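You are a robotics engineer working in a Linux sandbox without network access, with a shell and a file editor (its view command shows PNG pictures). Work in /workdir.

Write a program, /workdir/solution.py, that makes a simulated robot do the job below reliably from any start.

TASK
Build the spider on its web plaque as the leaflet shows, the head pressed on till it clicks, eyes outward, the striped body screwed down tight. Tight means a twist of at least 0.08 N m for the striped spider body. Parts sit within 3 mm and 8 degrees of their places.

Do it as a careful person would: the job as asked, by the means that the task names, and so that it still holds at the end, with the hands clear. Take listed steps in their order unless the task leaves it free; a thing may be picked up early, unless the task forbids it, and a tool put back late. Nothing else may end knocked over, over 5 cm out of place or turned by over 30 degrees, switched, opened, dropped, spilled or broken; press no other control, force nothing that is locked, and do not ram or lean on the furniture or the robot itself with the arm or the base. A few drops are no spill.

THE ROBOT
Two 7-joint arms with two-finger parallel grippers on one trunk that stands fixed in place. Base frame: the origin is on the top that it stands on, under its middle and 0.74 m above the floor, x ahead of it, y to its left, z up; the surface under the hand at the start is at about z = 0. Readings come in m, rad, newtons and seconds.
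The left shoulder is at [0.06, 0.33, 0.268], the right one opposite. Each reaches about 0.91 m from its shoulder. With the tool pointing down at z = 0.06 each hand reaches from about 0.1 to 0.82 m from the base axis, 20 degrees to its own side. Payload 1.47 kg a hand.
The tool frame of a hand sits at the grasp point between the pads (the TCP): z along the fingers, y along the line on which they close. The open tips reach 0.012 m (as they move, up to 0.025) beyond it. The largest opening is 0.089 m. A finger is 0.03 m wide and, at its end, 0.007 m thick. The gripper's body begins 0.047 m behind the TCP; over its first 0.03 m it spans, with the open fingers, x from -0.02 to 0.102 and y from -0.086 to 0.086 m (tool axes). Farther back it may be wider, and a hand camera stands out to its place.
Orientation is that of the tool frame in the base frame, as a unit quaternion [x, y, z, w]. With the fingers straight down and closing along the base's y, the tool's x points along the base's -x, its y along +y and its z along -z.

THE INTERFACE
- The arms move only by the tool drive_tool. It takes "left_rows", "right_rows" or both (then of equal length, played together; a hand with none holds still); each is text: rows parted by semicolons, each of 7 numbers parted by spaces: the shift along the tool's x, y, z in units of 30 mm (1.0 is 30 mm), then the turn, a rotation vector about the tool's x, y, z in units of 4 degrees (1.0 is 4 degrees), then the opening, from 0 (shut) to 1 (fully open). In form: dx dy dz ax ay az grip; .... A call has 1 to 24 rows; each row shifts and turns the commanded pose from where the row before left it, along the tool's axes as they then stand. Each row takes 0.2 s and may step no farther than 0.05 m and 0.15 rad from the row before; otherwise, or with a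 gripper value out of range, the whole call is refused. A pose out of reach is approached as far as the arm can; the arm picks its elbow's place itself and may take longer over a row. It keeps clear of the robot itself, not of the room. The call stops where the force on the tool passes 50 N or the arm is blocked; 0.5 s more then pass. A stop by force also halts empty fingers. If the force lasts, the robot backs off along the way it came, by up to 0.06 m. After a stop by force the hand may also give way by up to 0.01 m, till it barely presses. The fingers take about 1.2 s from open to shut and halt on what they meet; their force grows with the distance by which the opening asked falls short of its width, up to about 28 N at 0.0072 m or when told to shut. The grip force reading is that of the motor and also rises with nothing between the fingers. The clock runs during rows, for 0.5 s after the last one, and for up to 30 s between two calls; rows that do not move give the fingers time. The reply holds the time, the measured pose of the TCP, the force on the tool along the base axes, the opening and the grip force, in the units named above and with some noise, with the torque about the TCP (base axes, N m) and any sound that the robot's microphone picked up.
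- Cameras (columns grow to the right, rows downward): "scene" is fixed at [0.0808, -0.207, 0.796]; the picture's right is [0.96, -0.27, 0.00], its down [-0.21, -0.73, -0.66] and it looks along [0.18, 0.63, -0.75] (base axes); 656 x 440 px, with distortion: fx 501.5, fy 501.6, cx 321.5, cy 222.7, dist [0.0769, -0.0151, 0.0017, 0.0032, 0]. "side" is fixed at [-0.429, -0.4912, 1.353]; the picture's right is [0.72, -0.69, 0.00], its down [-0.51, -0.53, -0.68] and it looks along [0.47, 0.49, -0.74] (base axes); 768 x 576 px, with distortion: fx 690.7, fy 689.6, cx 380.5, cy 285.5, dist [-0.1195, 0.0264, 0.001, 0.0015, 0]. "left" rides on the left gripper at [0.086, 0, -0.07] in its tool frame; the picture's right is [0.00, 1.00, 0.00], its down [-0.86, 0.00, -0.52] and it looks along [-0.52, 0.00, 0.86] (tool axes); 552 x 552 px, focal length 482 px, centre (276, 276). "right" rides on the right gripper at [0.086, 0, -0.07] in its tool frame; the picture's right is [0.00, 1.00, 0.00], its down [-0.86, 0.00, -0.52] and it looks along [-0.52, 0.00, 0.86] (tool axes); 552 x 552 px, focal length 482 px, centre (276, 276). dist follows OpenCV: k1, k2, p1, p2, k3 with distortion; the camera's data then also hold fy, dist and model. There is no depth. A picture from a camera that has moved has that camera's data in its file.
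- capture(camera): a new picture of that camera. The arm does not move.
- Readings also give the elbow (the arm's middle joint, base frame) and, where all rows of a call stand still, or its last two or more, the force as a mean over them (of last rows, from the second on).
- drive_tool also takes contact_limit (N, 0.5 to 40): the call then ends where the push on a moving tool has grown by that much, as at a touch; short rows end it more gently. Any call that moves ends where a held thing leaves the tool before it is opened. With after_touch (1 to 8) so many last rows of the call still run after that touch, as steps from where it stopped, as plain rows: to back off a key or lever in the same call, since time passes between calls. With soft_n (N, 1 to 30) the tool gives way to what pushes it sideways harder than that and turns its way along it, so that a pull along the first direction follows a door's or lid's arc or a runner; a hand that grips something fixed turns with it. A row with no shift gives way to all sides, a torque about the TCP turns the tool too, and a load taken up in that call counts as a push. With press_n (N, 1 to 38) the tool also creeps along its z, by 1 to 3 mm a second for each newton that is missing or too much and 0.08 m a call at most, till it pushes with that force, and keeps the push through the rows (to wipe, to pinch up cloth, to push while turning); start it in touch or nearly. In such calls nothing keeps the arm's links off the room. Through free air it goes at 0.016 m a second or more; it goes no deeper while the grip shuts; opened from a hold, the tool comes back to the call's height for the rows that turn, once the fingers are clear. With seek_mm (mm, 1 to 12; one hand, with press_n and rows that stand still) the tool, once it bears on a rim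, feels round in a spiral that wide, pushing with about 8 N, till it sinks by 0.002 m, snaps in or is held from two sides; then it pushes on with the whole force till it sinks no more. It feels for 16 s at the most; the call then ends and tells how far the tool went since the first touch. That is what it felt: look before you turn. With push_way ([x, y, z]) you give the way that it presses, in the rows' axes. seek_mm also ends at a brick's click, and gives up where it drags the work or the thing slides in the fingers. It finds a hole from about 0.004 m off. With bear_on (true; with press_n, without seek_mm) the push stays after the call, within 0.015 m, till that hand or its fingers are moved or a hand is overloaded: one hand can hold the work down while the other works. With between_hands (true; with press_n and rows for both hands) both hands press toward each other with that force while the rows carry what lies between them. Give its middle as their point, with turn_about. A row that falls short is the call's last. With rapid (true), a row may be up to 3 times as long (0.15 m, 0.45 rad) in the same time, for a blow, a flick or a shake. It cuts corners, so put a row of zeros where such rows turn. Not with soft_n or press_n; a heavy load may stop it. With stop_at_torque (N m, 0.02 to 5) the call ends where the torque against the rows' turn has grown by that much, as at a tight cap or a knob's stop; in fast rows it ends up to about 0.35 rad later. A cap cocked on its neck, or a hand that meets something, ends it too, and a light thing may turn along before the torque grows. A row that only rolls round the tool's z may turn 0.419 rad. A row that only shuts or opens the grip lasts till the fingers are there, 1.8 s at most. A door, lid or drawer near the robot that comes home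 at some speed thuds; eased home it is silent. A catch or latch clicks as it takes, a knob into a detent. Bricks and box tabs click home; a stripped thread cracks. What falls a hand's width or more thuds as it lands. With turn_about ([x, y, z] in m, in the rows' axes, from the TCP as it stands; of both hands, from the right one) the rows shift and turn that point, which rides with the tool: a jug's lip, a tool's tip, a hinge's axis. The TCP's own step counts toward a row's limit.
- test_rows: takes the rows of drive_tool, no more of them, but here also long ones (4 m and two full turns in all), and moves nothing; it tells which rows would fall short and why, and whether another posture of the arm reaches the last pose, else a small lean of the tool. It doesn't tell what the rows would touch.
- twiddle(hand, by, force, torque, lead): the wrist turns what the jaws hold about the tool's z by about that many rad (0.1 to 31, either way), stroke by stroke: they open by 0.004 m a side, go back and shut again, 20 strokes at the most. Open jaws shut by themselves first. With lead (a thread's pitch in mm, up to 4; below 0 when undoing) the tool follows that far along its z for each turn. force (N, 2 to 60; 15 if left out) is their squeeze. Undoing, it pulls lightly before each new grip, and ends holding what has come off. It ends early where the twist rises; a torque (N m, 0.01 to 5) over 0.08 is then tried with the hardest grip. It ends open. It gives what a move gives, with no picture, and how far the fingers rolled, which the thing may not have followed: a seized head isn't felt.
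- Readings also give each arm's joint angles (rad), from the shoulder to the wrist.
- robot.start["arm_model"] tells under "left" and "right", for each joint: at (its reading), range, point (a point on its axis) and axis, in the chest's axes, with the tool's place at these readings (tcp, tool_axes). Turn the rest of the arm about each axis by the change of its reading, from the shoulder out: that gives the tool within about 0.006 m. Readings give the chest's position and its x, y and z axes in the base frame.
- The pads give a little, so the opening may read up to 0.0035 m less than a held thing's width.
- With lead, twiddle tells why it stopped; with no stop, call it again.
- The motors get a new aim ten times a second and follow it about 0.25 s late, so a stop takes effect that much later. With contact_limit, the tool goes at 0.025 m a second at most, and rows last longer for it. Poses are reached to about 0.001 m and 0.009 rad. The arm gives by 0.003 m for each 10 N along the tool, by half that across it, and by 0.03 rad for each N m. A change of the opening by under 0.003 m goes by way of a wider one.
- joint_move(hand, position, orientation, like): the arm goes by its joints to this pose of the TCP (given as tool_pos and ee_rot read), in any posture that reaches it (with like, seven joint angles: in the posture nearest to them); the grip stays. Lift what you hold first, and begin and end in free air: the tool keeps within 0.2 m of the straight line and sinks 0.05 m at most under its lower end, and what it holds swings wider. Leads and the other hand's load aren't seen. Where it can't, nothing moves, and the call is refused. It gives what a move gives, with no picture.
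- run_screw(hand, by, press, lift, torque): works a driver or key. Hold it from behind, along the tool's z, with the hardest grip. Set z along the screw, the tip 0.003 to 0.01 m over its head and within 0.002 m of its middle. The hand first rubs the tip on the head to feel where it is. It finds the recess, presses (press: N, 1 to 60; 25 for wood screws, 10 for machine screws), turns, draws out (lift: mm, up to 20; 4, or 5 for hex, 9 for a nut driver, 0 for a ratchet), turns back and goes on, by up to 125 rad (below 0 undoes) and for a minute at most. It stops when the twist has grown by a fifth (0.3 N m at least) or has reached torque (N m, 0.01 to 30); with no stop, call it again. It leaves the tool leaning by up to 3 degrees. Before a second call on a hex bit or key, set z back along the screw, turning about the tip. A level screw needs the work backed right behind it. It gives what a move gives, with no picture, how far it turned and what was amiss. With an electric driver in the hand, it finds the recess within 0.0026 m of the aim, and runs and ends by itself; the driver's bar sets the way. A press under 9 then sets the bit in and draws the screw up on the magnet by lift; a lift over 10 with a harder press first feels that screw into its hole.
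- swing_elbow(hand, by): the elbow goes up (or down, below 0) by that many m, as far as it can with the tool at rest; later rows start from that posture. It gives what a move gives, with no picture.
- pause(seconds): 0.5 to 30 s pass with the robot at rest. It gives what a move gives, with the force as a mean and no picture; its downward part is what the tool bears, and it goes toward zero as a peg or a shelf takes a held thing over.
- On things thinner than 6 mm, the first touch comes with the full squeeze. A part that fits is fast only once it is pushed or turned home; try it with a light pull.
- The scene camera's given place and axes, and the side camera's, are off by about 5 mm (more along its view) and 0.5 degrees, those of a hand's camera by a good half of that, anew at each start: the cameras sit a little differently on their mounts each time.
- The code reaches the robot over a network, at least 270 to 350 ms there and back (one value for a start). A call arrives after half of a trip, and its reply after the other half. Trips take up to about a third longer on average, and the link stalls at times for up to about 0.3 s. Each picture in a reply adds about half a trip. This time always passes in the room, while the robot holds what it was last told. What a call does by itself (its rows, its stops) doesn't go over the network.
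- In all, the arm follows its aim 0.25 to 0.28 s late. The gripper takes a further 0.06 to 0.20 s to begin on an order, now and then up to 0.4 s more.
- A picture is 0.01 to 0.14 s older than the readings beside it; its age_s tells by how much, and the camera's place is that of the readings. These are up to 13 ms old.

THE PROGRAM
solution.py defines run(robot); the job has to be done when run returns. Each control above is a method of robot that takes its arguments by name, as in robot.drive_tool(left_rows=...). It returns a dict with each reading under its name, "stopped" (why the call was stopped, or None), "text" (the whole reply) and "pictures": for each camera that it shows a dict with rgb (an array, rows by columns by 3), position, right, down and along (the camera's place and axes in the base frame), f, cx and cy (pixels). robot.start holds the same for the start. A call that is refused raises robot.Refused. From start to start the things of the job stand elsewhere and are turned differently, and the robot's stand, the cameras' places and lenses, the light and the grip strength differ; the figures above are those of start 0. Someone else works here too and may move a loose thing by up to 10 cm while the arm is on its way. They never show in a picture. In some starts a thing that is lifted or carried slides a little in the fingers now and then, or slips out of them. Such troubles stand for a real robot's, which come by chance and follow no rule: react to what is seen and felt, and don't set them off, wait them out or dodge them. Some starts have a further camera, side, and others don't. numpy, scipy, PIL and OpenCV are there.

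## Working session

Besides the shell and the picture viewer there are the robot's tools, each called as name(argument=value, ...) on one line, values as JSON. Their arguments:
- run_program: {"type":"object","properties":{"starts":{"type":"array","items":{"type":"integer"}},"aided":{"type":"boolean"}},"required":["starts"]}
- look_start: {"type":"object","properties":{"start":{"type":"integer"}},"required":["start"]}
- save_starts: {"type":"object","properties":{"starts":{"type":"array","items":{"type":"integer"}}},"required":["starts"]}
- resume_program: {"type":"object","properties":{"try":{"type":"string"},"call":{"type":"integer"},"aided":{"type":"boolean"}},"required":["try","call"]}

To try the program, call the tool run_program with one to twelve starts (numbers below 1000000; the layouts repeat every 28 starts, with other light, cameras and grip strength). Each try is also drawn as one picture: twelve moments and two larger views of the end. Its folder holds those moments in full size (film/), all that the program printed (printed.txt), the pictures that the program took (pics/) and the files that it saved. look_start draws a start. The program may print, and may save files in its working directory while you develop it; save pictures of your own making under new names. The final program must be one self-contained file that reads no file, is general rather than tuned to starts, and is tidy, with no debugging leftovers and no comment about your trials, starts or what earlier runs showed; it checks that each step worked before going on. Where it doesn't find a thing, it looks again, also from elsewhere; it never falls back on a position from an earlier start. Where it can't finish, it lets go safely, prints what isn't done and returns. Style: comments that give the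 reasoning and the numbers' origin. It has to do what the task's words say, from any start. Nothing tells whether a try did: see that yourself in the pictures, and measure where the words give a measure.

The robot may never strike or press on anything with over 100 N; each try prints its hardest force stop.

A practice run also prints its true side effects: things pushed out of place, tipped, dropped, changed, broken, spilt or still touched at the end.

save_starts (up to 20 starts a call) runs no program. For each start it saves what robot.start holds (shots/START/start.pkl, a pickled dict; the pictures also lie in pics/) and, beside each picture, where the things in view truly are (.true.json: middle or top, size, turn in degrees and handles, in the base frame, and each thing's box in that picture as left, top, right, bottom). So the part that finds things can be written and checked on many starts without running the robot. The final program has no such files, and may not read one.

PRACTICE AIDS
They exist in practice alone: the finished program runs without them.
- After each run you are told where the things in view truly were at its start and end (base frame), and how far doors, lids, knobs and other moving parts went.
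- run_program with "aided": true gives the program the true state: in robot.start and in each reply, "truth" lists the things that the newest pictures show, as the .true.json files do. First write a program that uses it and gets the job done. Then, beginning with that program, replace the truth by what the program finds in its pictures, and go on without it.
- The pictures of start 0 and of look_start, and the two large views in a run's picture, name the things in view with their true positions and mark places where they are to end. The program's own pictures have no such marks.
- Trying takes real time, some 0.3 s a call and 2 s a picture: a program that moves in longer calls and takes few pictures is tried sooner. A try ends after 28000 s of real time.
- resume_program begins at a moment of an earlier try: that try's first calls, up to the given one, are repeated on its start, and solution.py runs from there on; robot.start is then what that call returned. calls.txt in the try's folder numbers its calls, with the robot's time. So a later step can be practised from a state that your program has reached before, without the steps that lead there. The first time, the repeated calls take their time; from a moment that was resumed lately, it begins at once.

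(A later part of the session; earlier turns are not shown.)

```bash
        cramped = np.maximum.reduce([0.27 - reach, reach - 0.55, 0.085 - self.room.free(cells), 0.2 - np.linalg.norm(cells, axis=1),
                                     0.13 - (self.room.wall - cells[:, 1]), 0.1 - cells[:, 0], 0 * reach])
        cost = 150 * (0.06 - room) + 100 * cramped + 4 * np.linalg.norm(cells - sight.plaque[:3, 3], axis=1)
        spots = []
        for i in np.argsort(cost):
            if room[i] > 0.025 and len(spots) < 6 and all(np.linalg.norm(cells[i] - c) > 0.05 for _, c in spots):
                spots.append((cost[i], cells[i]))
        return spots

    def standing_poses(self, spots):
        """Tool poses that stand the held part on these spots, or turn it as far toward upright as the hand can."""
        shape, hand = SHAPES[self.kind], hand_spheres(OPEN[self.kind])
        now = self.arm.tool @ self.held
        for left in np.arange(0, 180, 15) * DEG:
            T = levelled(now, shape.pivot, max(lean(now) - left, 0))
            T = shift(*-apply(T, shape.pivot)[:2], -apply(T, shape.corners)[:, 2].min()) @ T @ inverse(self.held)
            if slant(T) < 62 * DEG and self.room.distance(apply(T, hand[:, :3]) * [0, 0, 1], hand[:, 3]) > 0:
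                break
        return [(cost, shift(*spot) @ spin(z=a * DEG) @ T) for cost, spot in spots for a in range(0, 360, 30)]

    def set_down(self):
        """Stand the held part on a free spot, from where it can be taken as it should."""
        arm, sight, kind = self.arm, self.sight, self.kind
        how = dict(gap=OPEN[kind], margin=-MM, things=sight.things(), load=np.zeros((0, 4)))
        spots = self.free_spots()
        for _ in range(3):
            T = arm.enter(self.standing_poses(spots), lambda T: back_and_up(T)[::-1], **how)
            if T is None:
                raise Setback("there is no room to put it down")
            spot = apply(T @ self.held, SHAPES[kind].pivot) * [1, 1, 0]
            self.refusals = 2
            try:
                self.measure_hold(sight.look())
            except Slipped:
                raise
            except Setback:
                pass                      # put down as it is, it can be looked at from all sides
            T = self.standing_poses([(0, spot)])[0][1]
            if arm.clear_to(T, **how) is not None:
                break
        else:
            raise Setback("there is no room to put it down")
        arm.move(shift(z=0.012) @ T, step=0.015, contact_limit=5)
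        arm.move(shift(z=-4 * MM) @ T, step=2 * MM, contact_limit=2)
        log("set down", kind, six(T @ self.held), six(inverse(T) @ arm.tool), arm.force)
        sight.loose.append(Part(kind, arm.tool @ self.held, 0.6))
        self.let_go(OPEN[kind])
        arm.move(arm.tool @ shift(z=-HOVER), step=0.015)

    # Putting it in its place

    def line_up(self, number):
        """Bring the held part just over its seat, going by where the camera sees both.  Gives the tool's pose at home."""
        arm, sight, kind, shape = self.arm, self.sight, self.kind, SHAPES[self.kind]
        for _ in range(4):
            T = arm.enter(self.seat_poses(number, self.held), over, **self.at_seat(kind))
            if T is None:
                break
            seat = inverse(sight.plaque) @ T @ self.held
            view = sight.look()
            self.measure_hold(view)
            if not sight.track_plaque(view, [(shape, view.tool @ self.held)]):
                sight.locate_plaque((shape, self.held))
                continue
            T = sight.plaque @ seat @ inverse(self.held)
            if slant(T) > (5 if kind == "body" else 40) * DEG:
                break
            if arm.clear_to(T, **self.at_seat(kind)) is None:
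                continue
            arm.move(shift(z=ENTRY[kind] + 5 * MM) @ T, step=0.012, contact_limit=3)
            if arm.reading["stopped"]:
                raise Setback("something is in the way")
            view = sight.look()
            if not sight.track_plaque(view, [(shape, view.tool @ self.held)]):
                self.rise()
                continue
            T = sight.plaque @ seat @ inverse(self.held)
            arm.settle(shift(z=ENTRY[kind] + 3 * MM) @ T)
            return T
        self.refusals = 2
        raise Setback("it cannot be brought to its place when held so")

    def put_on(self, number):
        """Push the held part home; for the body, down to where its thread begins."""
        arm, sight, kind = self.arm, self.sight, self.kind
        home = self.line_up(number)
        self.refusals += 1
        down = dict(push_way=(home[:3, :3].T @ (0, 0, -1)).tolist())
        within = THREAD + 2.5 * MM if kind == "body" else 3 * MM

        def height():
            return arm.tool[2, 3] - home[2, 3]

        log("lined up", kind, six(inverse(home) @ arm.tool))
        arm.drive(arm.still(8), press_n=3, **down)
        log("lowered", height() * 1000, arm.force)
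        if height() > within + (6 * MM if kind == "head" else 0):
            arm.drive(arm.still(3), press_n=4, seek_mm=3, **down)
            log("sought", height() * 1000, arm.force)
        clicked = False
        if height() < ENTRY[kind] - 3 * MM:
            for push in (PUSH[kind], 30) if kind == "head" else (PUSH[kind],):
                clicked = clicked or "heard: snap" in arm.drive(arm.still(6), press_n=push, **down)["text"]
                log("pushed", height() * 1000, arm.force, clicked)
        if height() > within or kind == "head" and not clicked and height() > 0.5 * MM:
            raise Setback("it does not go home")
        sight.seated.append(number)
        self.let_go(RELEASE[kind])
        if kind != "body":
            arm.move(shift(z=HOVER) @ arm.tool, step=0.01)
            self.check(sight.look(), [number])

    def check(self, view, numbers):
        """See that these parts sit in their places.  Any that do not count as loose again."""
        sight = self.sight
        if not sight.track_plaque(view):
            view = sight.locate_plaque()
        for number in numbers:
            kind, seat = SEATS[number]
            for attempt in range(3):
                others = [m for i, m in zip(sight.seated, sight.mounted()) if i != number]
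                T, share = best_fit(kind, [view], [sight.plaque @ seat], [.0015] * 3 + [.06] * 3, others)
                off = change_between(sight.plaque @ seat, T, SHAPES[kind].pivot)
                log("check", number, off * np.r_[[1000] * 3, [1 / DEG] * 3], share)
                # A little inside the 3 mm and 8 degrees that are allowed.
                if share > 0.4 and np.linalg.norm(off[:3]) < 2.6 * MM and np.linalg.norm(off[3:]) < 7 * DEG:
                    break
                sides = (heading(T) + 2.2 + 1.9 * attempt,)
                view = attempt < 2 and sight.look_at(apply(T, SHAPES[kind].pivot), 0.2, sides) or view
                if not sight.track_plaque(view):
                    view = sight.locate_plaque()
            else:
                if BODY in sight.seated:
                    raise Trouble(f"the {NAMES[kind]} does not sit in its place")
                sight.seated.remove(number)
                self.lost = apply(T, SHAPES[kind].pivot)

    # Screwing the body down

    def turning_room(self, way, how):
        """How far the hand can roll this way about its fingers, which is clockwise for +1."""
        q, angle = self.arm.q, 0.0
        while angle < 4.7:
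            q = self.arm.clear_to(self.arm.tool @ spin(z=way * (angle + 0.3)), q, **how)
            if q is None or joint_room(q)[0] < 0.15:
                break
            angle += 0.3
        return angle

    def roll(self, angle, step, **how):
        """Roll about the fingers.  True if it ran to its end."""
        count = int(np.ceil(abs(angle) / step - 1e-6))
        for first in range(0, count, 24):
            rows = min(count - first, 24)
            aim = self.arm.aim @ spin(z=angle * rows / count)
            row = np.r_[np.zeros(5), angle / count / ROW_TURN, self.arm.opening]
            if self.arm.drive([row] * rows, None if how else aim, **how)["stopped"]:
                return False
        return True

    def screw(self):
        """Turn the body stroke by stroke, pressing so that the plaque stays put, till the twist rises."""
        arm, sight = self.arm, self.sight
        how = dict(self.at_seat("body"), things=np.zeros((0, 4)), margin=5 * MM)
        grip = BODY_SEAT @ shift(z=THREAD / 2 + SHAPES["body"].pivot[2] + RISE["body"])

        def around_body():
            return sight.plaque @ grip @ spin(z=heading(inverse(sight.plaque) @ arm.tool) + np.pi) @ DOWN

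        if gap_between(arm.tool, around_body())[0] > 0.008:
            sight.locate_plaque()
            arm.grip(OPEN["body"])
            if arm.enter([(0, sight.plaque @ grip @ spin(z=a * DEG) @ DOWN) for a in range(0, 360, 30)], over, **how) is None:
                raise Setback("there is no way to the body")
            if not sight.track_plaque(sight.look()) or not arm.move(around_body(), step=0.01, contact_limit=5):
                raise Setback("the fingers do not get round the body")
        turned = 0.0
        while turned < 32:                # the thread has three turns
            arm.move(around_body())
            self.roll(-self.turning_room(-1, how), 0.3)
            if not sight.track_plaque(sight.look()):
                raise Setback("the plaque is not where it was")
            arm.settle(around_body())
            arm.grip(0)
            if abs(arm.gap - WIDTH["body"]) > 5 * MM:
                raise Trouble("the body is not on its stud")
            # Slow rows, as a stop takes effect a quarter of a second late.
            stroke = self.turning_room(1, how)
            ran = self.roll(stroke, 0.1, press_n=10, stop_at_torque=0.6 * TWIST)
            turned += max(stroke, 1.0)
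            log("stroke", stroke, ran, arm.read("ft_torque"), arm.force, arm.tool[:3, 3], arm.q)
            if not ran:
                self.roll(min(self.turning_room(1, how), 0.5), 0.04, press_n=15, stop_at_torque=max(TWIST - arm.read("ft_torque")[2], 0.05))
                self.tight = arm.read("ft_torque")[2] > 0.75 * TWIST
                log("tighten", arm.read("ft_torque"), arm.force)
            arm.grip(RELEASE["body"])
            if self.tight:
                break
        arm.move(shift(z=HOVER) @ arm.tool, step=0.01)
        if not self.tight:
            raise Trouble("the body does not get tight")

    # The order of things

    def step(self):
        """Do what comes next."""
        sight = self.sight
        number = next((i for i in range(len(SEATS)) if i not in sight.seated), None)
        if self.lost is not None:
            near, self.lost = self.lost, None
            self.arm.grip(OPEN["short"])
            sight.search(near, 0.3, radius=0.35)
        elif number is None:
            self.screw()
        elif self.kind is None:
            if number == BODY and not self.legs_checked:      # the body will lock the legs in
                self.check(sight.locate_plaque(), list(sight.seated))
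                self.legs_checked = len(sight.seated) == BODY
            else:
                self.fetch(self.choose(SEATS[number][0]), number)
        elif self.refusals < 2 and self.kind == SEATS[number][0]:
            self.put_on(number)
        else:
            self.set_down()

    def build(self):
        self.legs_checked = False
        self.idle.go([(0, shift(0.3, -0.33, 0.36) @ DOWN)])
        self.arm.grip(OPEN["short"])
        self.sight.survey()
        for _ in range(90):               # some 25 steps when all goes well
            try:
                self.rise()
                self.step()
            except Slipped:
                log("SLIPPED", self.kind, self.arm.tool[:3, 3])
                self.lost = self.arm.tool[:3, 3]
                self.hold(None, None)
            except Setback as why:
                log("SETBACK", why)
            if self.tight:
                self.check(self.sight.locate_plaque(), list(self.sight.seated))
                return
        raise Trouble("too much went wrong")

    def withdraw(self):
        """Put down whatever is in the hand, and take the hand clear."""
        try:
            if self.kind is not None:
                self.rise()
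                self.set_down()
        except Setback:
            self.arm.move(shift(z=-self.arm.tool[2, 3]) @ self.arm.tool, step=5 * MM, contact_limit=2)
            self.let_go(self.arm.gap + 0.012)
        if self.arm.opening == 0:
            self.let_go(self.arm.gap + 0.01)
        self.rise()


def run(robot):
    builder = Builder(robot)
    try:
        builder.build()
        print("The spider is built and its body is tight.")
    except (Trouble, robot.Refused) as why:
        missing = [NAMES[kind] for i, (kind, _) in enumerate(SEATS) if i not in builder.sight.seated]
        print(f"Not done: {why}.  Not in place: {', '.join(missing) or 'nothing'}.  The body is {'' if builder.tight else 'not '}tight.")
    builder.withdraw()
E
python3 - <<'E'
p='/workdir/src/35_parts.py';s=open(p).read()
s=s.replace('''

def socket_seat(''','''NAMES = {"short": "short leg", "long": "long leg", "head": "head", "body": "body"}


def socket_seat(''',1)
open(p,'w').write(s)
E
python3 dev/build.py && time python3 -c "import solution"; python3 -m pyflakes solution.py 2>&1 | head
```

```text
python3.13: No module named pyflakes
real	0m1.971s
user	0m1.801s
sys	0m0.115s
```

```bash
cd /workdir && wc -l src/*.py && cat src/00_head.py src/01_log.py src/10_kin.py
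```

```text
    90 src/00_head.py
    18 src/01_log.py
   210 src/10_kin.py
   262 src/20_arm.py
   214 src/30_fit.py
   130 src/35_parts.py
   248 src/40_find.py
   265 src/50_sight.py
    67 src/60_grasp.py
   452 src/70_build.py
  1956 total
"""Build the toy spider on its web plaque.

All lengths are in metres and all angles in radians unless a name says otherwise.  A pose is a 4 x 4 matrix.
"""
from itertools import islice, product

import cv2
import numpy as np
from scipy import ndimage
from scipy.optimize import least_squares
from scipy.spatial import ConvexHull
from scipy.spatial.transform import Rotation

MM = 0.001
DEG = np.pi / 180


class Setback(Exception):
    """A step did not work; it may work when tried afresh."""


class Slipped(Setback):
    """What the fingers held is gone."""


class Trouble(Exception):
    """The job cannot go on."""


def unit(v):
    v = np.asarray(v, float)
    return v / np.maximum(np.linalg.norm(v, axis=-1, keepdims=True), 1e-12)


def wrap(angle):
    return (angle + np.pi) % (2 * np.pi) - np.pi


def pose(position=(0, 0, 0), turn=(0, 0, 0)):
    """The pose with this position and this rotation vector."""
    T = np.eye(4)
    T[:3, :3] = Rotation.from_rotvec(turn).as_matrix()
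    T[:3, 3] = position
    return T


def shift(x=0.0, y=0.0, z=0.0):
    return pose((x, y, z))


def spin(x=0.0, y=0.0, z=0.0):
    return pose(turn=(x, y, z))


def inverse(T):
    out = np.eye(4)
    out[:3, :3] = T[:3, :3].T
    out[:3, 3] = -T[:3, :3].T @ T[:3, 3]
    return out


def apply(T, points):
    return np.asarray(points) @ T[:3, :3].T + T[:3, 3]


def turn_of(T):
    return Rotation.from_matrix(T[:3, :3]).as_rotvec()


def gap_between(A, B):
    """Distance and angle between two poses."""
    D = inverse(A) @ B
    return np.linalg.norm(D[:3, 3]), np.linalg.norm(turn_of(D))


def heading(T):
    return np.arctan2(T[1, 0], T[0, 0])


def lean(T):
    """Angle between a pose's z axis and the vertical."""
    return np.arccos(np.clip(T[2, 2], -1, 1))


def upright(x, y, z, yaw):
    return pose((x, y, z), (0, 0, yaw))


# Fingers straight down, the camera on the -x side and looking toward +x.
DOWN = spin(y=np.pi)


import pickle, time as _time
np.set_printoptions(precision=3, suppress=True, linewidth=200)
_T0 = _time.time()
_N = [0]
def six(T): return np.r_[T[:3, 3] * 1000, turn_of(T) / DEG].round(1)
def log(*words, **data):
    with open("log.txt", "a") as f:
        if data:
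            view = data.get("view")
            if view is not None:
                data["view"] = dict(picture=view.picture, gap=view.gap, correction=inverse(view.given) @ view.camera)
            with open("data.pkl", "ab") as g:
                pickle.dump((words[0], data), g)
            words = (f"[{_N[0]}]",) + words
            _N[0] += 1
        print(f"{_time.time() - _T0:5.0f}", *[round(w, 3) if isinstance(w, float) else w for w in words], file=f)


# ---------------------------------------------------------------------------------------------------------------
# The arms: kinematics, shape and clearance
# ---------------------------------------------------------------------------------------------------------------

# robot.start["arm_model"] turned back to zero readings, from the shoulder: the arm then points straight up, and its
# joints turn about z and y by turns.  The left arm is the right one's mirror image, so its z joints count backward.
JOINT_POINTS = np.array([[0, 0, 0], [0, 0, 0], [0, 0, .293], [.0525, 0, .293],
                         [-.025, 0, .6355], [-.025, 0, .6355], [-.101, 0, .7325]])
TOOL_AT_ZERO = pose((-.101, 0, .8824), (0, 0, np.pi))
JOINT_LOW = np.array([-3.054, -2.024, -3.054, -0.052, -3.054, -1.658, -3.054])
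JOINT_HIGH = np.array([3.054, 2.059, 3.054, 3.159, 3.054, 3.106, 3.054])
SHOULDER = {"left": np.array([.06, .33, .268]), "right": np.array([.06, -.33, .268])}
SIDE = {"left": 1.0, "right": -1.0}

# The left arm's links at zero readings as capsules (link, end, end, radius), matched to its outline in the fixed
# cameras' pictures to about 10 mm.
LINK_CAPSULES = [
    (0, (0, 0, -.25), (0, 0, -.11), .048), (0, (-.05, 0, -.235), (-.08, 0, -.235), .025),
    (1, (0, 0, -.07), (0, 0, 0), .048), (1, (0, -.04, 0), (0, -.04, 0), .048),
    (2, (0, -.08, 0), (0, -.08, .10), .047), (2, (0, -.04, .115), (0, 0, .13), .047),
    (2, (0, 0, .17), (0, 0, .17), .046), (3, (.01, 0, .215), (.0525, -.01, .293), .047),
    (3, (.0525, .04, .293), (.0525, .04, .293), .046), (4, (.0525, .08, .293), (-.02, .075, .39), .044),
    (4, (-.025, .035, .395), (-.025, 0, .40), .044), (4, (-.025, 0, .44), (-.025, 0, .475), .042),
    (5, (-.025, 0, .505), (-.025, 0, .505), .041), (5, (-.025, .04, .54), (-.025, .065, .575), .028),
    (5, (-.025, .065, .605), (-.025, .063, .6355), .033), (6, (-.025, .035, .6355), (-.025, 0, .6355), .04),
    (6, (-.063, 0, .648), (-.063, 0, .648), .042), (6, (-.101, 0, .625), (-.101, 0, .715), .04)]
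# The mast between the arms and its foot, in the base frame, from the same pictures.
MAST_CAPSULES = [((0, 0, .02), (0, 0, .05), .052), ((-.07, 0, .095), (.055, 0, .095), .035),
                 ((0, 0, .1), (-.16, 0, .72), .024), ((-.16, -.04, .8), (-.16, .04, .8), .08)]
# The leaflet is an A3 sheet that leans back on a stand: 0.265 high, so its top is 0.134 behind its foot.
LEAFLET_WIDTH, LEAFLET_HEIGHT, LEAFLET_SLOPE = 0.42, 0.265, 0.134 / 0.265


def beads(a, b, radius, spacing=0.9):
    """A capsule as a row of spheres (x, y, z, radius)."""
    count = int(np.ceil(np.linalg.norm(np.subtract(a, b)) / (spacing * radius))) + 1
    return np.c_[np.linspace(a, b, count), np.full(count, radius)]


def fingertip(gap):
    """How far the tips reach beyond the TCP: 25 mm when nearly shut, 12 mm when open, on the links' arc."""
    return np.interp(gap, [0, .027, .045, .06, .075, .089], [.025, .025, .0238, .0215, .0178, .012])


def hand_spheres(gap):
    """The gripper at this opening as spheres in the tool frame, measured with the other hand's camera."""
    tip = fingertip(gap)
    knuckle_y = np.interp(gap, [0, .027, .089], [.042, .055, .077])
    knuckle_z = np.interp(gap, [0, .027, .089], [-.04, -.046, -.067])
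    out = [beads((0, 0, -.17), (0, 0, -.15), .04), beads((.089, 0, -.08), (.089, 0, -.08), .021),
           beads((.066, 0, -.098), (.04, 0, -.115), .012, 2), beads((-.042, 0, -.092), (-.042, 0, -.106), .023)]
    for s in (-1, 1):
        out += [beads((0, s * .016, -.13), (0, s * .016, -.13), .036), beads((0, s * .022, -.1), (0, s * .022, -.1), .033),
                beads((0, s * .028, -.068), (0, s * .028, -.068), .028),
                beads((0, s * knuckle_y, knuckle_z), (0, s * knuckle_y, knuckle_z), .012),
                beads((0, s * (gap / 2 + .008), tip - .044), (0, s * (gap / 2 + .008), tip - .044), .014)]
        for x in (-.0105, 0, .0105):
            out += [beads((x, s * (gap / 2 + .003), tip - .0045), (x, s * (gap / 2 + .003), tip - .0045), .0048),
                    beads((x * .8, s * (gap / 2 + .006), tip - .015), (x * .8, s * (gap / 2 + .006), tip - .028), .007, 2)]
    return np.vstack(out)


def about(axis, angle):
    """Rotation matrices about z (axis 2) or y (axis 1) for an array of angles."""
    i, j = (0, 1) if axis == 2 else (2, 0)
    R = np.zeros(angle.shape + (3, 3))
    R[..., axis, axis] = 1
    R[..., i, i] = R[..., j, j] = np.cos(angle)
    R[..., j, i] = np.sin(angle)
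    R[..., i, j] = -R[..., j, i]
    return R


class Chain:
    """Kinematics of one arm, for many postures at once."""

    def __init__(self, hand):
        self.shoulder = SHOULDER[hand]
        self.signs = np.array([-SIDE[hand], 1] * 3 + [-SIDE[hand]])
        rows = [np.c_[beads(a, b, r), np.full(len(beads(a, b, r)), k)] for k, a, b, r in LINK_CAPSULES]
        foot = [(.05 * np.cos(a), .05 * np.sin(a), -.268, .013, 0) for a in np.arange(16) * np.pi / 8]
        self.links = np.vstack([foot] + rows) * [1, SIDE[hand], 1, 1, 1]

    def frames(self, q):
        """Rotation and shift of links 0 to 7 away from their places at zero readings."""
        q = np.atleast_2d(q) * self.signs
        R, t = [np.tile(np.eye(3), (len(q), 1, 1))], [np.tile(self.shoulder, (len(q), 1))]
        for i, point in enumerate(JOINT_POINTS):
            R.append(R[-1] @ about(1 if i % 2 else 2, q[:, i]))
            t.append(t[-1] + (R[-2] - R[-1]) @ point)
        return np.stack(R, 1), np.stack(t, 1)

    def tool(self, q):
        R, t = self.frames(q)
        T = np.eye(4)
        T[:3, :3], T[:3, 3] = R[0, 7], t[0, 7]
        return T @ TOOL_AT_ZERO

    def spheres(self, q, in_hand):
        """Centres, radii and link numbers of the arm's spheres and of those given in the tool frame."""
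        R, t = self.frames(q)
        table = np.vstack([self.links, np.c_[apply(TOOL_AT_ZERO, in_hand[:, :3]), in_hand[:, 3], np.full(len(in_hand), 7)]])
        link = table[:, 4].astype(int)
        centres = [table[link == k, :3] @ R[:, k].transpose(0, 2, 1) + t[:, k, None] for k in range(8)]
        return np.concatenate(centres, 1), table[:, 3], link

    def postures(self, T, rolls=None):
        """All postures that reach T, for a list of angles of joint 7.

        Joint 7 fixes the wrist's centre and joint 6's axis.  The wrist's distance from the shoulder gives the elbow's
        bend.  The forearm lies on a cone round that line and is square to joint 6's axis: two ways at most.  The
        shoulder has two ways to hold each of them.
        """
        rolls = np.arange(-3.0, 3.01, 0.04) if rolls is None else np.atleast_1d(rolls)
        R7 = T[:3, :3] @ TOOL_AT_ZERO[:3, :3].T
        R6 = R7 @ about(2, -rolls * self.signs[6])
        flange = T[:3, 3] + R7 @ (JOINT_POINTS[6] - TOOL_AT_ZERO[:3, 3])
        wrist = flange + R6 @ (JOINT_POINTS[5] - JOINT_POINTS[6]) - self.shoulder
        upper, fore = JOINT_POINTS[3], JOINT_POINTS[4] - JOINT_POINTS[3]
        a, b = np.linalg.norm(upper), np.linalg.norm(fore)
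        bend = (np.sum(wrist ** 2, 1) - a * a - b * b) / (2 * a * b)
        q4 = np.arccos(np.clip(bend, -1, 1)) + np.arctan2(upper[0], upper[2]) - np.arctan2(fore[0], fore[2])
        R34 = about(1, q4)
        line = unit(np.einsum("nji,j->ni", R34, upper) + fore)          # shoulder to wrist, in link 4's axes
        u, axis6 = unit(wrist), R6[:, :, 1]
        along = np.sum(axis6 * u, 1)
        e1 = unit(axis6 - along[:, None] * u)
        e2 = np.cross(u, e1)
        c = -line[:, 2] * along / np.maximum(np.abs(line[:, 0]) * np.sqrt(np.maximum(1 - along ** 2, 0)), 1e-9)
        valid = (np.abs(bend) <= 1) & (np.abs(c) <= 1)
        out = []
        for way in (-1, 1):
            side = c[:, None] * e1 + way * np.sqrt(np.maximum(1 - c * c, 0))[:, None] * e2
            z4 = line[:, 2:] * u + np.abs(line[:, :1]) * side
            x4 = unit((u - line[:, 2:] * z4) * np.sign(line[:, :1]))
            R4 = np.stack([x4, np.cross(z4, x4), z4], 2)
            W, S = R4.transpose(0, 2, 1) @ R6, R4 @ R34.transpose(0, 2, 1)
            q5, q6 = np.arctan2(-W[:, 0, 1], W[:, 1, 1]), np.arctan2(-W[:, 2, 0], W[:, 2, 2])
            for s in (-1, 1):
                q = np.c_[np.arctan2(s * S[:, 1, 2], s * S[:, 0, 2]), s * np.arccos(np.clip(S[:, 2, 2], -1, 1)),
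                          np.arctan2(s * S[:, 2, 1], -s * S[:, 2, 0]), q4, q5, q6, rolls * self.signs[6]]
                out.append((q * self.signs)[valid])
        q = np.vstack(out)
        return q[joint_room(q) > 0]

    def follow(self, q, T, steps=4):
        """The postures on the way from q to the pose T by least joint motion, as the robot's own rows go."""
        q, way = np.array(q, float), []
        start = self.tool(q)
        D = inverse(start) @ T
        for k in range(1, steps + 1):
            aim = start @ pose(D[:3, 3] * k / steps, turn_of(D) * k / steps)
            for _ in range(3):
                R, t = self.frames(q)
                now = self.tool(q)
                axes = np.array([R[0, i][:, 1 if i % 2 else 2] for i in range(7)]) * self.signs[:, None]
                points = np.einsum("nij,nj->ni", R[0, :7], JOINT_POINTS) + t[0, :7]
                J = np.c_[np.cross(axes, now[:3, 3] - points), 0.3 * axes].T
                error = np.r_[aim[:3, 3] - now[:3, 3], 0.3 * turn_of(aim @ inverse(now))]
                q = q + J.T @ np.linalg.solve(J @ J.T + 1e-5 * np.eye(6), error)
            way.append(q)
        return np.array(way) if gap_between(self.tool(q), T)[0] < MM else None


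def joint_room(q):
    """How far each posture's tightest joint is from its end."""
    q = np.atleast_2d(q)
    return np.minimum(q - JOINT_LOW, JOINT_HIGH - q).min(1)


def nearest(centres, radii, others, other_radii):
    """Least distance between two sets of spheres, for each posture."""
    square = (np.sum(centres ** 2, -1)[..., None] + np.sum(others ** 2, -1)[..., None, :]
              - 2 * centres @ np.swapaxes(others, -1, -2))
    return (np.sqrt(np.maximum(square, 0)) - radii[:, None] - np.asarray(other_radii)).min((1, 2))


class Room:
    """What an arm has to keep clear of, as far as it has been seen."""

    def __init__(self):
        self.wall = np.inf            # y of the wall at the table's left end
        self.front = np.inf           # x of the wall behind the leaflets
        self.leaflets = []            # poses: the middle of the lower edge, with x pointing behind the sheet
        self.things = np.zeros((0, 4))
        self.mast = np.vstack([beads(a, b, r) for a, b, r in MAST_CAPSULES])

    def free(self, points):
        """How far each point is from the walls and the leaflets."""
        d = np.minimum(self.wall - points[..., 1], self.front - points[..., 0])
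        for leaflet in self.leaflets:
            x, y, z = np.moveaxis(apply(inverse(leaflet), points), -1, 0)
            ahead = np.maximum((LEAFLET_SLOPE * z - x) / np.hypot(1, LEAFLET_SLOPE), z - LEAFLET_HEIGHT)
            beside = np.abs(y) - LEAFLET_WIDTH / 2
            d = np.minimum(d, np.where((ahead > 0) & (beside > 0), np.hypot(ahead, beside), np.maximum(ahead, beside)))
        return d

    def distance(self, centres, radii, floor=0.0):
        """For each posture, the spheres' least distance from a level floor and from the rest, which is known to 5 mm."""
        return (np.minimum(self.free(centres) - 5 * MM, centres[..., 2] - floor) - radii).min(-1)

    def hides(self, eye, points):
        """Whether a wall, a leaflet or the robot's foot stands between the eye and each point."""
        way = np.linspace(np.broadcast_to(eye, np.shape(points)), points, 30)
        hidden = self.free(way) < 0
        for x, y, top in [(0, 0, 0.12)] + list(SHOULDER.values()):
            hidden |= (np.hypot(way[..., 0] - x, way[..., 1] - y) < 0.055) & (way[..., 2] < top + 0.05)
        return hidden.any(0)
```

```bash
cd /workdir && cat src/20_arm.py
```

```text
# ---------------------------------------------------------------------------------------------------------------
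# Moving an arm
# ---------------------------------------------------------------------------------------------------------------

FULL_GAP = 0.089
ROW_SHIFT, ROW_TURN = 0.03, 4 * DEG
# The hand camera as given: it looks 31 degrees off the fingers.  Its x is the picture's right, its z the view.
CAMERA_MOUNT = shift(0.086, 0, -0.07) @ spin(y=-np.arctan2(0.517, 0.856)) @ spin(z=np.pi / 2)
# The robot refuses joint moves that end with the wrist (joint 6) nearly straight.
BENT = 0.22
# Nothing on the table stands higher than this, but for the spider's body once it is on.
TRAVEL_FLOOR = 0.05


def strain(q):
    """How much each posture is to be shunned: joints near their ends, twisted links, a wrist that is bent backward."""
    q = np.atleast_2d(q)
    return (4 * np.maximum(0.35 - joint_room(q), 0) + 0.5 * np.abs(q[:, 4]) + 0.3 * np.abs(q[:, 2])
            + 4 * np.maximum(0.5 - np.abs(q[:, 5]), 0) + 2.0 * (q[:, 5] < 0))


class Arm:
    """One arm: plans its way round the room by joint moves, and makes short straight moves by rows."""

    def __init__(self, robot, hand, room):
        self.robot, self.hand, self.room = robot, hand, room
        self.chain = Chain(hand)
        self.other = None                 # the other Arm
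        self.reading = robot.start
        self.bias = np.zeros(3)           # where the hand camera's data put the tool, less where its reading does
        self.aim = self.tool              # rows go on from the commanded pose, which may be some mm off the measured
        self.opening = 1.0
        self.load = np.zeros((0, 4))      # what it holds, as spheres in the tool frame
        self.least_gap = -np.inf          # with the fingers nearer than this, the load is gone
        self.random = np.random.default_rng(0)

    def read(self, name):
        return self.reading[f"{self.hand}_{name}"]

    @property
    def q(self):
        return np.array(self.read("joint angles"))

    @property
    def tool(self):
        return pose(self.read("tool_pos") + self.bias, Rotation.from_quat(self.read("ee_rot")).as_rotvec())

    def anchor(self, seen):
        """Take the tool to be where the latest picture has it: the two differ by about 1 mm, as the posture has it."""
        change = seen[:3, 3] - self.tool[:3, 3]
        self.bias = self.bias + change
        self.aim = shift(*change) @ self.aim

    @property
    def gap(self):
        return self.read("finger_gap")

    @property
    def force(self):
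        return np.array(self.read("force"))

    def slack(self, q, gap=None, margin=10 * MM, things=None, load=None, floor=0.0):
        """For each posture, how much clearance is left over; below zero it comes too near to something.

        The hand needs `margin`.  The links need 15 mm from the room, as their shapes are only known to about 10 mm.
        """
        q = np.atleast_2d(q)
        if len(q) > 300:
            return np.concatenate([self.slack(q[i:i + 300], gap, margin, things, load, floor)
                                   for i in range(0, len(q), 300)])
        things = self.room.things if things is None else things
        in_hand = np.vstack([hand_spheres(self.gap if gap is None else gap), self.load if load is None else load])
        centres, radii, link = self.chain.spheres(q, in_hand)

        def of(*links):
            chosen = np.isin(link, links)
            return centres[:, chosen], radii[chosen]

        theirs, their_radii, _ = self.other.chain.spheres(self.other.q, hand_spheres(self.other.gap))
        robot = np.vstack([self.room.mast, np.c_[theirs[0], their_radii]])
        left = [self.room.distance(*of(7), floor) - margin, self.room.distance(*of(6), 0.07) - max(margin, 8 * MM),
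                self.room.distance(*of(2, 3, 4, 5), 0.07) - 15 * MM,
                nearest(*of(2, 3, 4, 5, 6, 7), robot[:, :3], robot[:, 3]) - 15 * MM,
                nearest(*of(4, 5, 6, 7), *of(0, 1)) - 12 * MM, nearest(*of(5, 6, 7), *of(2)) - 12 * MM,
                nearest(*of(7), *of(3, 4)) - 12 * MM, 0.3 * (joint_room(q) - 0.06)]
        if len(things):
            left.append(nearest(*of(7), things[:, :3], things[:, 3]) - margin)
        return np.min(left, 0)

    def _clear(self, a, b, ends, **how):
        """Whether the straight way in joint space is clear.  Near the way's two ends the hand may be closer to things."""
        way = np.linspace(a, b, int(np.abs(b - a).max() / 0.025) + 2)
        need = np.zeros(len(way))
        for end, spare in ends:
            need = np.minimum(need, spare + 0.03 * np.abs(way - end).max(1))
        coarse = slice(None, None, 6)
        return np.all(self.slack(way[coarse], **how) >= need[coarse]) and np.all(self.slack(way, **how) >= need)

    def route(self, goal, **how):
        """Postures to pass on the way to the goal (two trees grown toward each other), or None."""
        start = self.q
        ends = [(q, min(self.slack(q, **how)[0], 0) - MM) for q in (start, goal)]
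        if self._clear(start, goal, ends, **how):
            return [goal]
        trees = [[[start]], [[goal]]]
        for attempt in range(500):
            here, there = trees[attempt % 2], trees[1 - attempt % 2]
            spread = 0.25 + attempt / 200
            sample = start + (goal - start) * self.random.random() + self.random.normal(0, spread, 7)
            if attempt < 8:               # rising from either end is the likeliest way out
                raised = self.chain.follow(here[0][0], shift(z=0.05 + 0.02 * attempt) @ self.chain.tool(here[0][0]))
                sample = sample if raised is None else raised[-1]
            branch = min(here, key=lambda b: np.linalg.norm(b[-1] - sample))
            step = sample - branch[-1]
            new = branch[-1] + step * min(1, 0.9 / np.linalg.norm(step))
            if abs(new[5]) < BENT or self.slack(new, **how)[0] < 0 or not self._clear(branch[-1], new, ends, **how):
                continue
            here.append(branch + [new])
            for twig in sorted(there, key=lambda b: np.linalg.norm(b[-1] - new))[:2]:
                if self._clear(new, twig[-1], ends, **how):
                    way = here[-1] + twig[::-1]
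                    return self._shortened(way if attempt % 2 == 0 else way[::-1], ends, **how)
        return None

    def _shortened(self, way, ends, **how):
        out, i = [], 0
        while i < len(way) - 1:
            i = next(j for j in range(len(way) - 1, i, -1) if j == i + 1 or self._clear(way[i], way[j], ends, **how))
            out.append(way[i])
        return out

    def _pieces(self, a, b):
        """Cut a stretch up till joint_move takes it: the tool may stray 0.2 m from the line and sink 0.05 m."""
        way = np.linspace(a, b, 13)
        at = np.array([self.chain.tool(q)[:3, 3] for q in way])
        stray = np.linalg.norm(at - np.linspace(at[0], at[-1], 13), axis=1).max()
        if stray < 0.13 and at[:, 2].min() > min(at[0, 2], at[-1, 2]) - 0.035:
            return [b]
        cut = min(way[2:-2], key=lambda q: np.linalg.norm(2 * q - a - b) + 100 * max(BENT - abs(q[5]), 0))
        return self._pieces(a, cut) + self._pieces(cut, b)

    def travel(self, goal, floor=TRAVEL_FLOOR):
        """Go to a posture by joint moves.  False if there is no clear way or the robot does not take it."""
        way = self.route(goal, margin=12 * MM, floor=floor)
        if way is None:
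            log("no route", self.q, goal.round(2))
            return False
        for a, b in zip([self.q] + way, way):
            for q in self._pieces(a, b):
                T = self.chain.tool(q)
                try:
                    self._note(self.robot.joint_move(hand=self.hand, position=T[:3, 3].tolist(), like=q.tolist(),
                                                     orientation=Rotation.from_matrix(T[:3, :3]).as_quat().tolist()),
                               shift(*self.bias) @ T)
                except self.robot.Refused as refusal:
                    log("refused", refusal, self.q, q.round(2), self.slack(q))
                    return False
                # Unlike readings can stand for the same posture, so the links' places are compared.
                links = self.chain.spheres([self.q, q], np.zeros((1, 4)))[0]
                if self.reading["stopped"] or np.abs(links[0] - links[1]).max() > 0.04:
                    log("travel stopped", self.reading["stopped"], self.q, q.round(2))
                    return False
        return True

    def options(self, poses, count=4, **how):
        """The easiest few clear postures, unlike each other, for any of these poses; each pose has a cost of its own.

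        Gives (posture, pose) pairs.
        """
        sets = [self.chain.postures(shift(*-self.bias) @ T) for _, T in poses]
        q, which = np.vstack(sets + [np.zeros((0, 7))]), np.repeat(np.arange(len(sets)), [len(s) for s in sets])
        cost = np.linalg.norm((q - self.q) * [1, 1, .7, 1, .7, .7, .25], axis=1) + strain(q)
        cost += np.array([extra for extra, _ in poses])[which]
        order = [i for i in np.argsort(cost) if abs(q[i, 5]) > BENT]
        out = []
        for first in range(0, len(order), 120):
            batch = np.array(order[first:first + 120])
            slack = self.slack(q[batch], **how)
            for i in batch[slack >= 0][np.argsort((cost[batch] + 80 * np.maximum(0.012 - slack, 0))[slack >= 0])]:
                if all(np.abs(q[i] - other).max() > 0.4 for other, _ in out):
                    out.append((q[i], poses[which[i]][1]))
                if len(out) == count:
                    return out
        return out

    def go(self, poses, floor=TRAVEL_FLOOR):
        """Go to whichever of these (cost, pose) pairs is easiest.  Returns the pose, or None."""
        return next((T for q, T in self.options(poses, margin=12 * MM, floor=floor) if self.travel(q, floor)), None)

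    def clear_to(self, T, q=None, **how):
        """The posture at T if the rows from the posture q (or from here) to T are clear, else None."""
        way = self.chain.follow(self.q if q is None else q, shift(*-self.bias) @ T)
        return way[-1] if way is not None and self.slack(way, **how).min() >= 0 else None

    def ways_in(self, poses, around, **how):
        """Ways to work at one of these (cost, pose) pairs, the easiest first.

        `around` gives for a pose those from which the hand comes and to which it leaves by rows.  Each way is the
        posture at the first of these, and the pose.
        """
        poses = sorted(poses, key=lambda p: p[0])
        for first in range(0, len(poses), 12):
            for q, T in self.options(poses[first:first + 12], count=6, **how):
                ends = [self.clear_to(other, q, **how) for other in around(T)]
                if all(end is not None for end in ends) and abs(ends[0][5]) > BENT:
                    yield ends[0], T

    def enter(self, poses, around, **how):
        """Go to where one of these ways begins.  Gives its pose, or None."""
        return next((T for q, T in islice(self.ways_in(poses, around, **how), 5) if self.travel(q)), None)

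    def _note(self, reply, aim=None):
        self.reading = reply
        self.aim = self.tool if aim is None or reply["stopped"] else aim
        if reply["stopped"]:  # log
            log("stopped", reply["time"], reply["stopped"], self.tool[:3, 3], self.force, self.gap)
        if self.gap < self.least_gap:
            raise Slipped("it slipped out of the fingers")
        return reply

    def rows(self, T, step=0.03, turn=0.12):
        D = inverse(self.aim) @ T
        count = int(max(np.linalg.norm(D[:3, 3]) / step, np.linalg.norm(turn_of(D)) / turn, 0.01) - 1e-6) + 1
        count = min(count, 22)
        part = turn_of(D) / count
        return [np.r_[spin(*(part * k))[:3, :3].T @ D[:3, 3] / count / ROW_SHIFT, part / ROW_TURN, self.opening]
                for k in range(count)]

    def _text(self, rows):
        return {f"{self.hand}_rows": "; ".join(" ".join(f"{v:.5f}" for v in row) for row in rows)}

    def drive(self, rows, aim=None, **how):
        return self._note(self.robot.drive_tool(**self._text(rows), **how), aim)

    def still(self, count=1):
        return [np.r_[np.zeros(6), self.opening]] * count

    def move(self, T, step=0.03, **how):
        """Straight to T.  True if nothing stopped it."""
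        return not self.drive(self.rows(T, step), T, **how)["stopped"]

    def settle(self, T, within=0.6 * MM, tries=2):
        """Bring the measured pose onto T.  The joints move in steps of 0.1 degrees, so it can take a few nudges."""
        for attempt in range(tries):
            error = T @ inverse(self.tool)
            miss = T[:3, 3] - self.tool[:3, 3]
            if np.linalg.norm(miss * [1, 1, 0.4]) < within and np.linalg.norm(turn_of(error)) < 0.5 * DEG:
                return True
            gain = 1.0 if attempt == 0 else 0.7
            aim = spin(*(gain * turn_of(error))) @ self.aim
            aim[:3, 3] = self.aim[:3, 3] + gain * miss
            self.move(aim)
        return False

    def grip(self, gap):
        self.opening = float(np.clip(gap / FULL_GAP, 0, 1))
        return self.drive(self.still(), self.aim)

    def rest(self, seconds=0.5):
        return self._note(self.robot.pause(seconds=seconds), self.aim)
```

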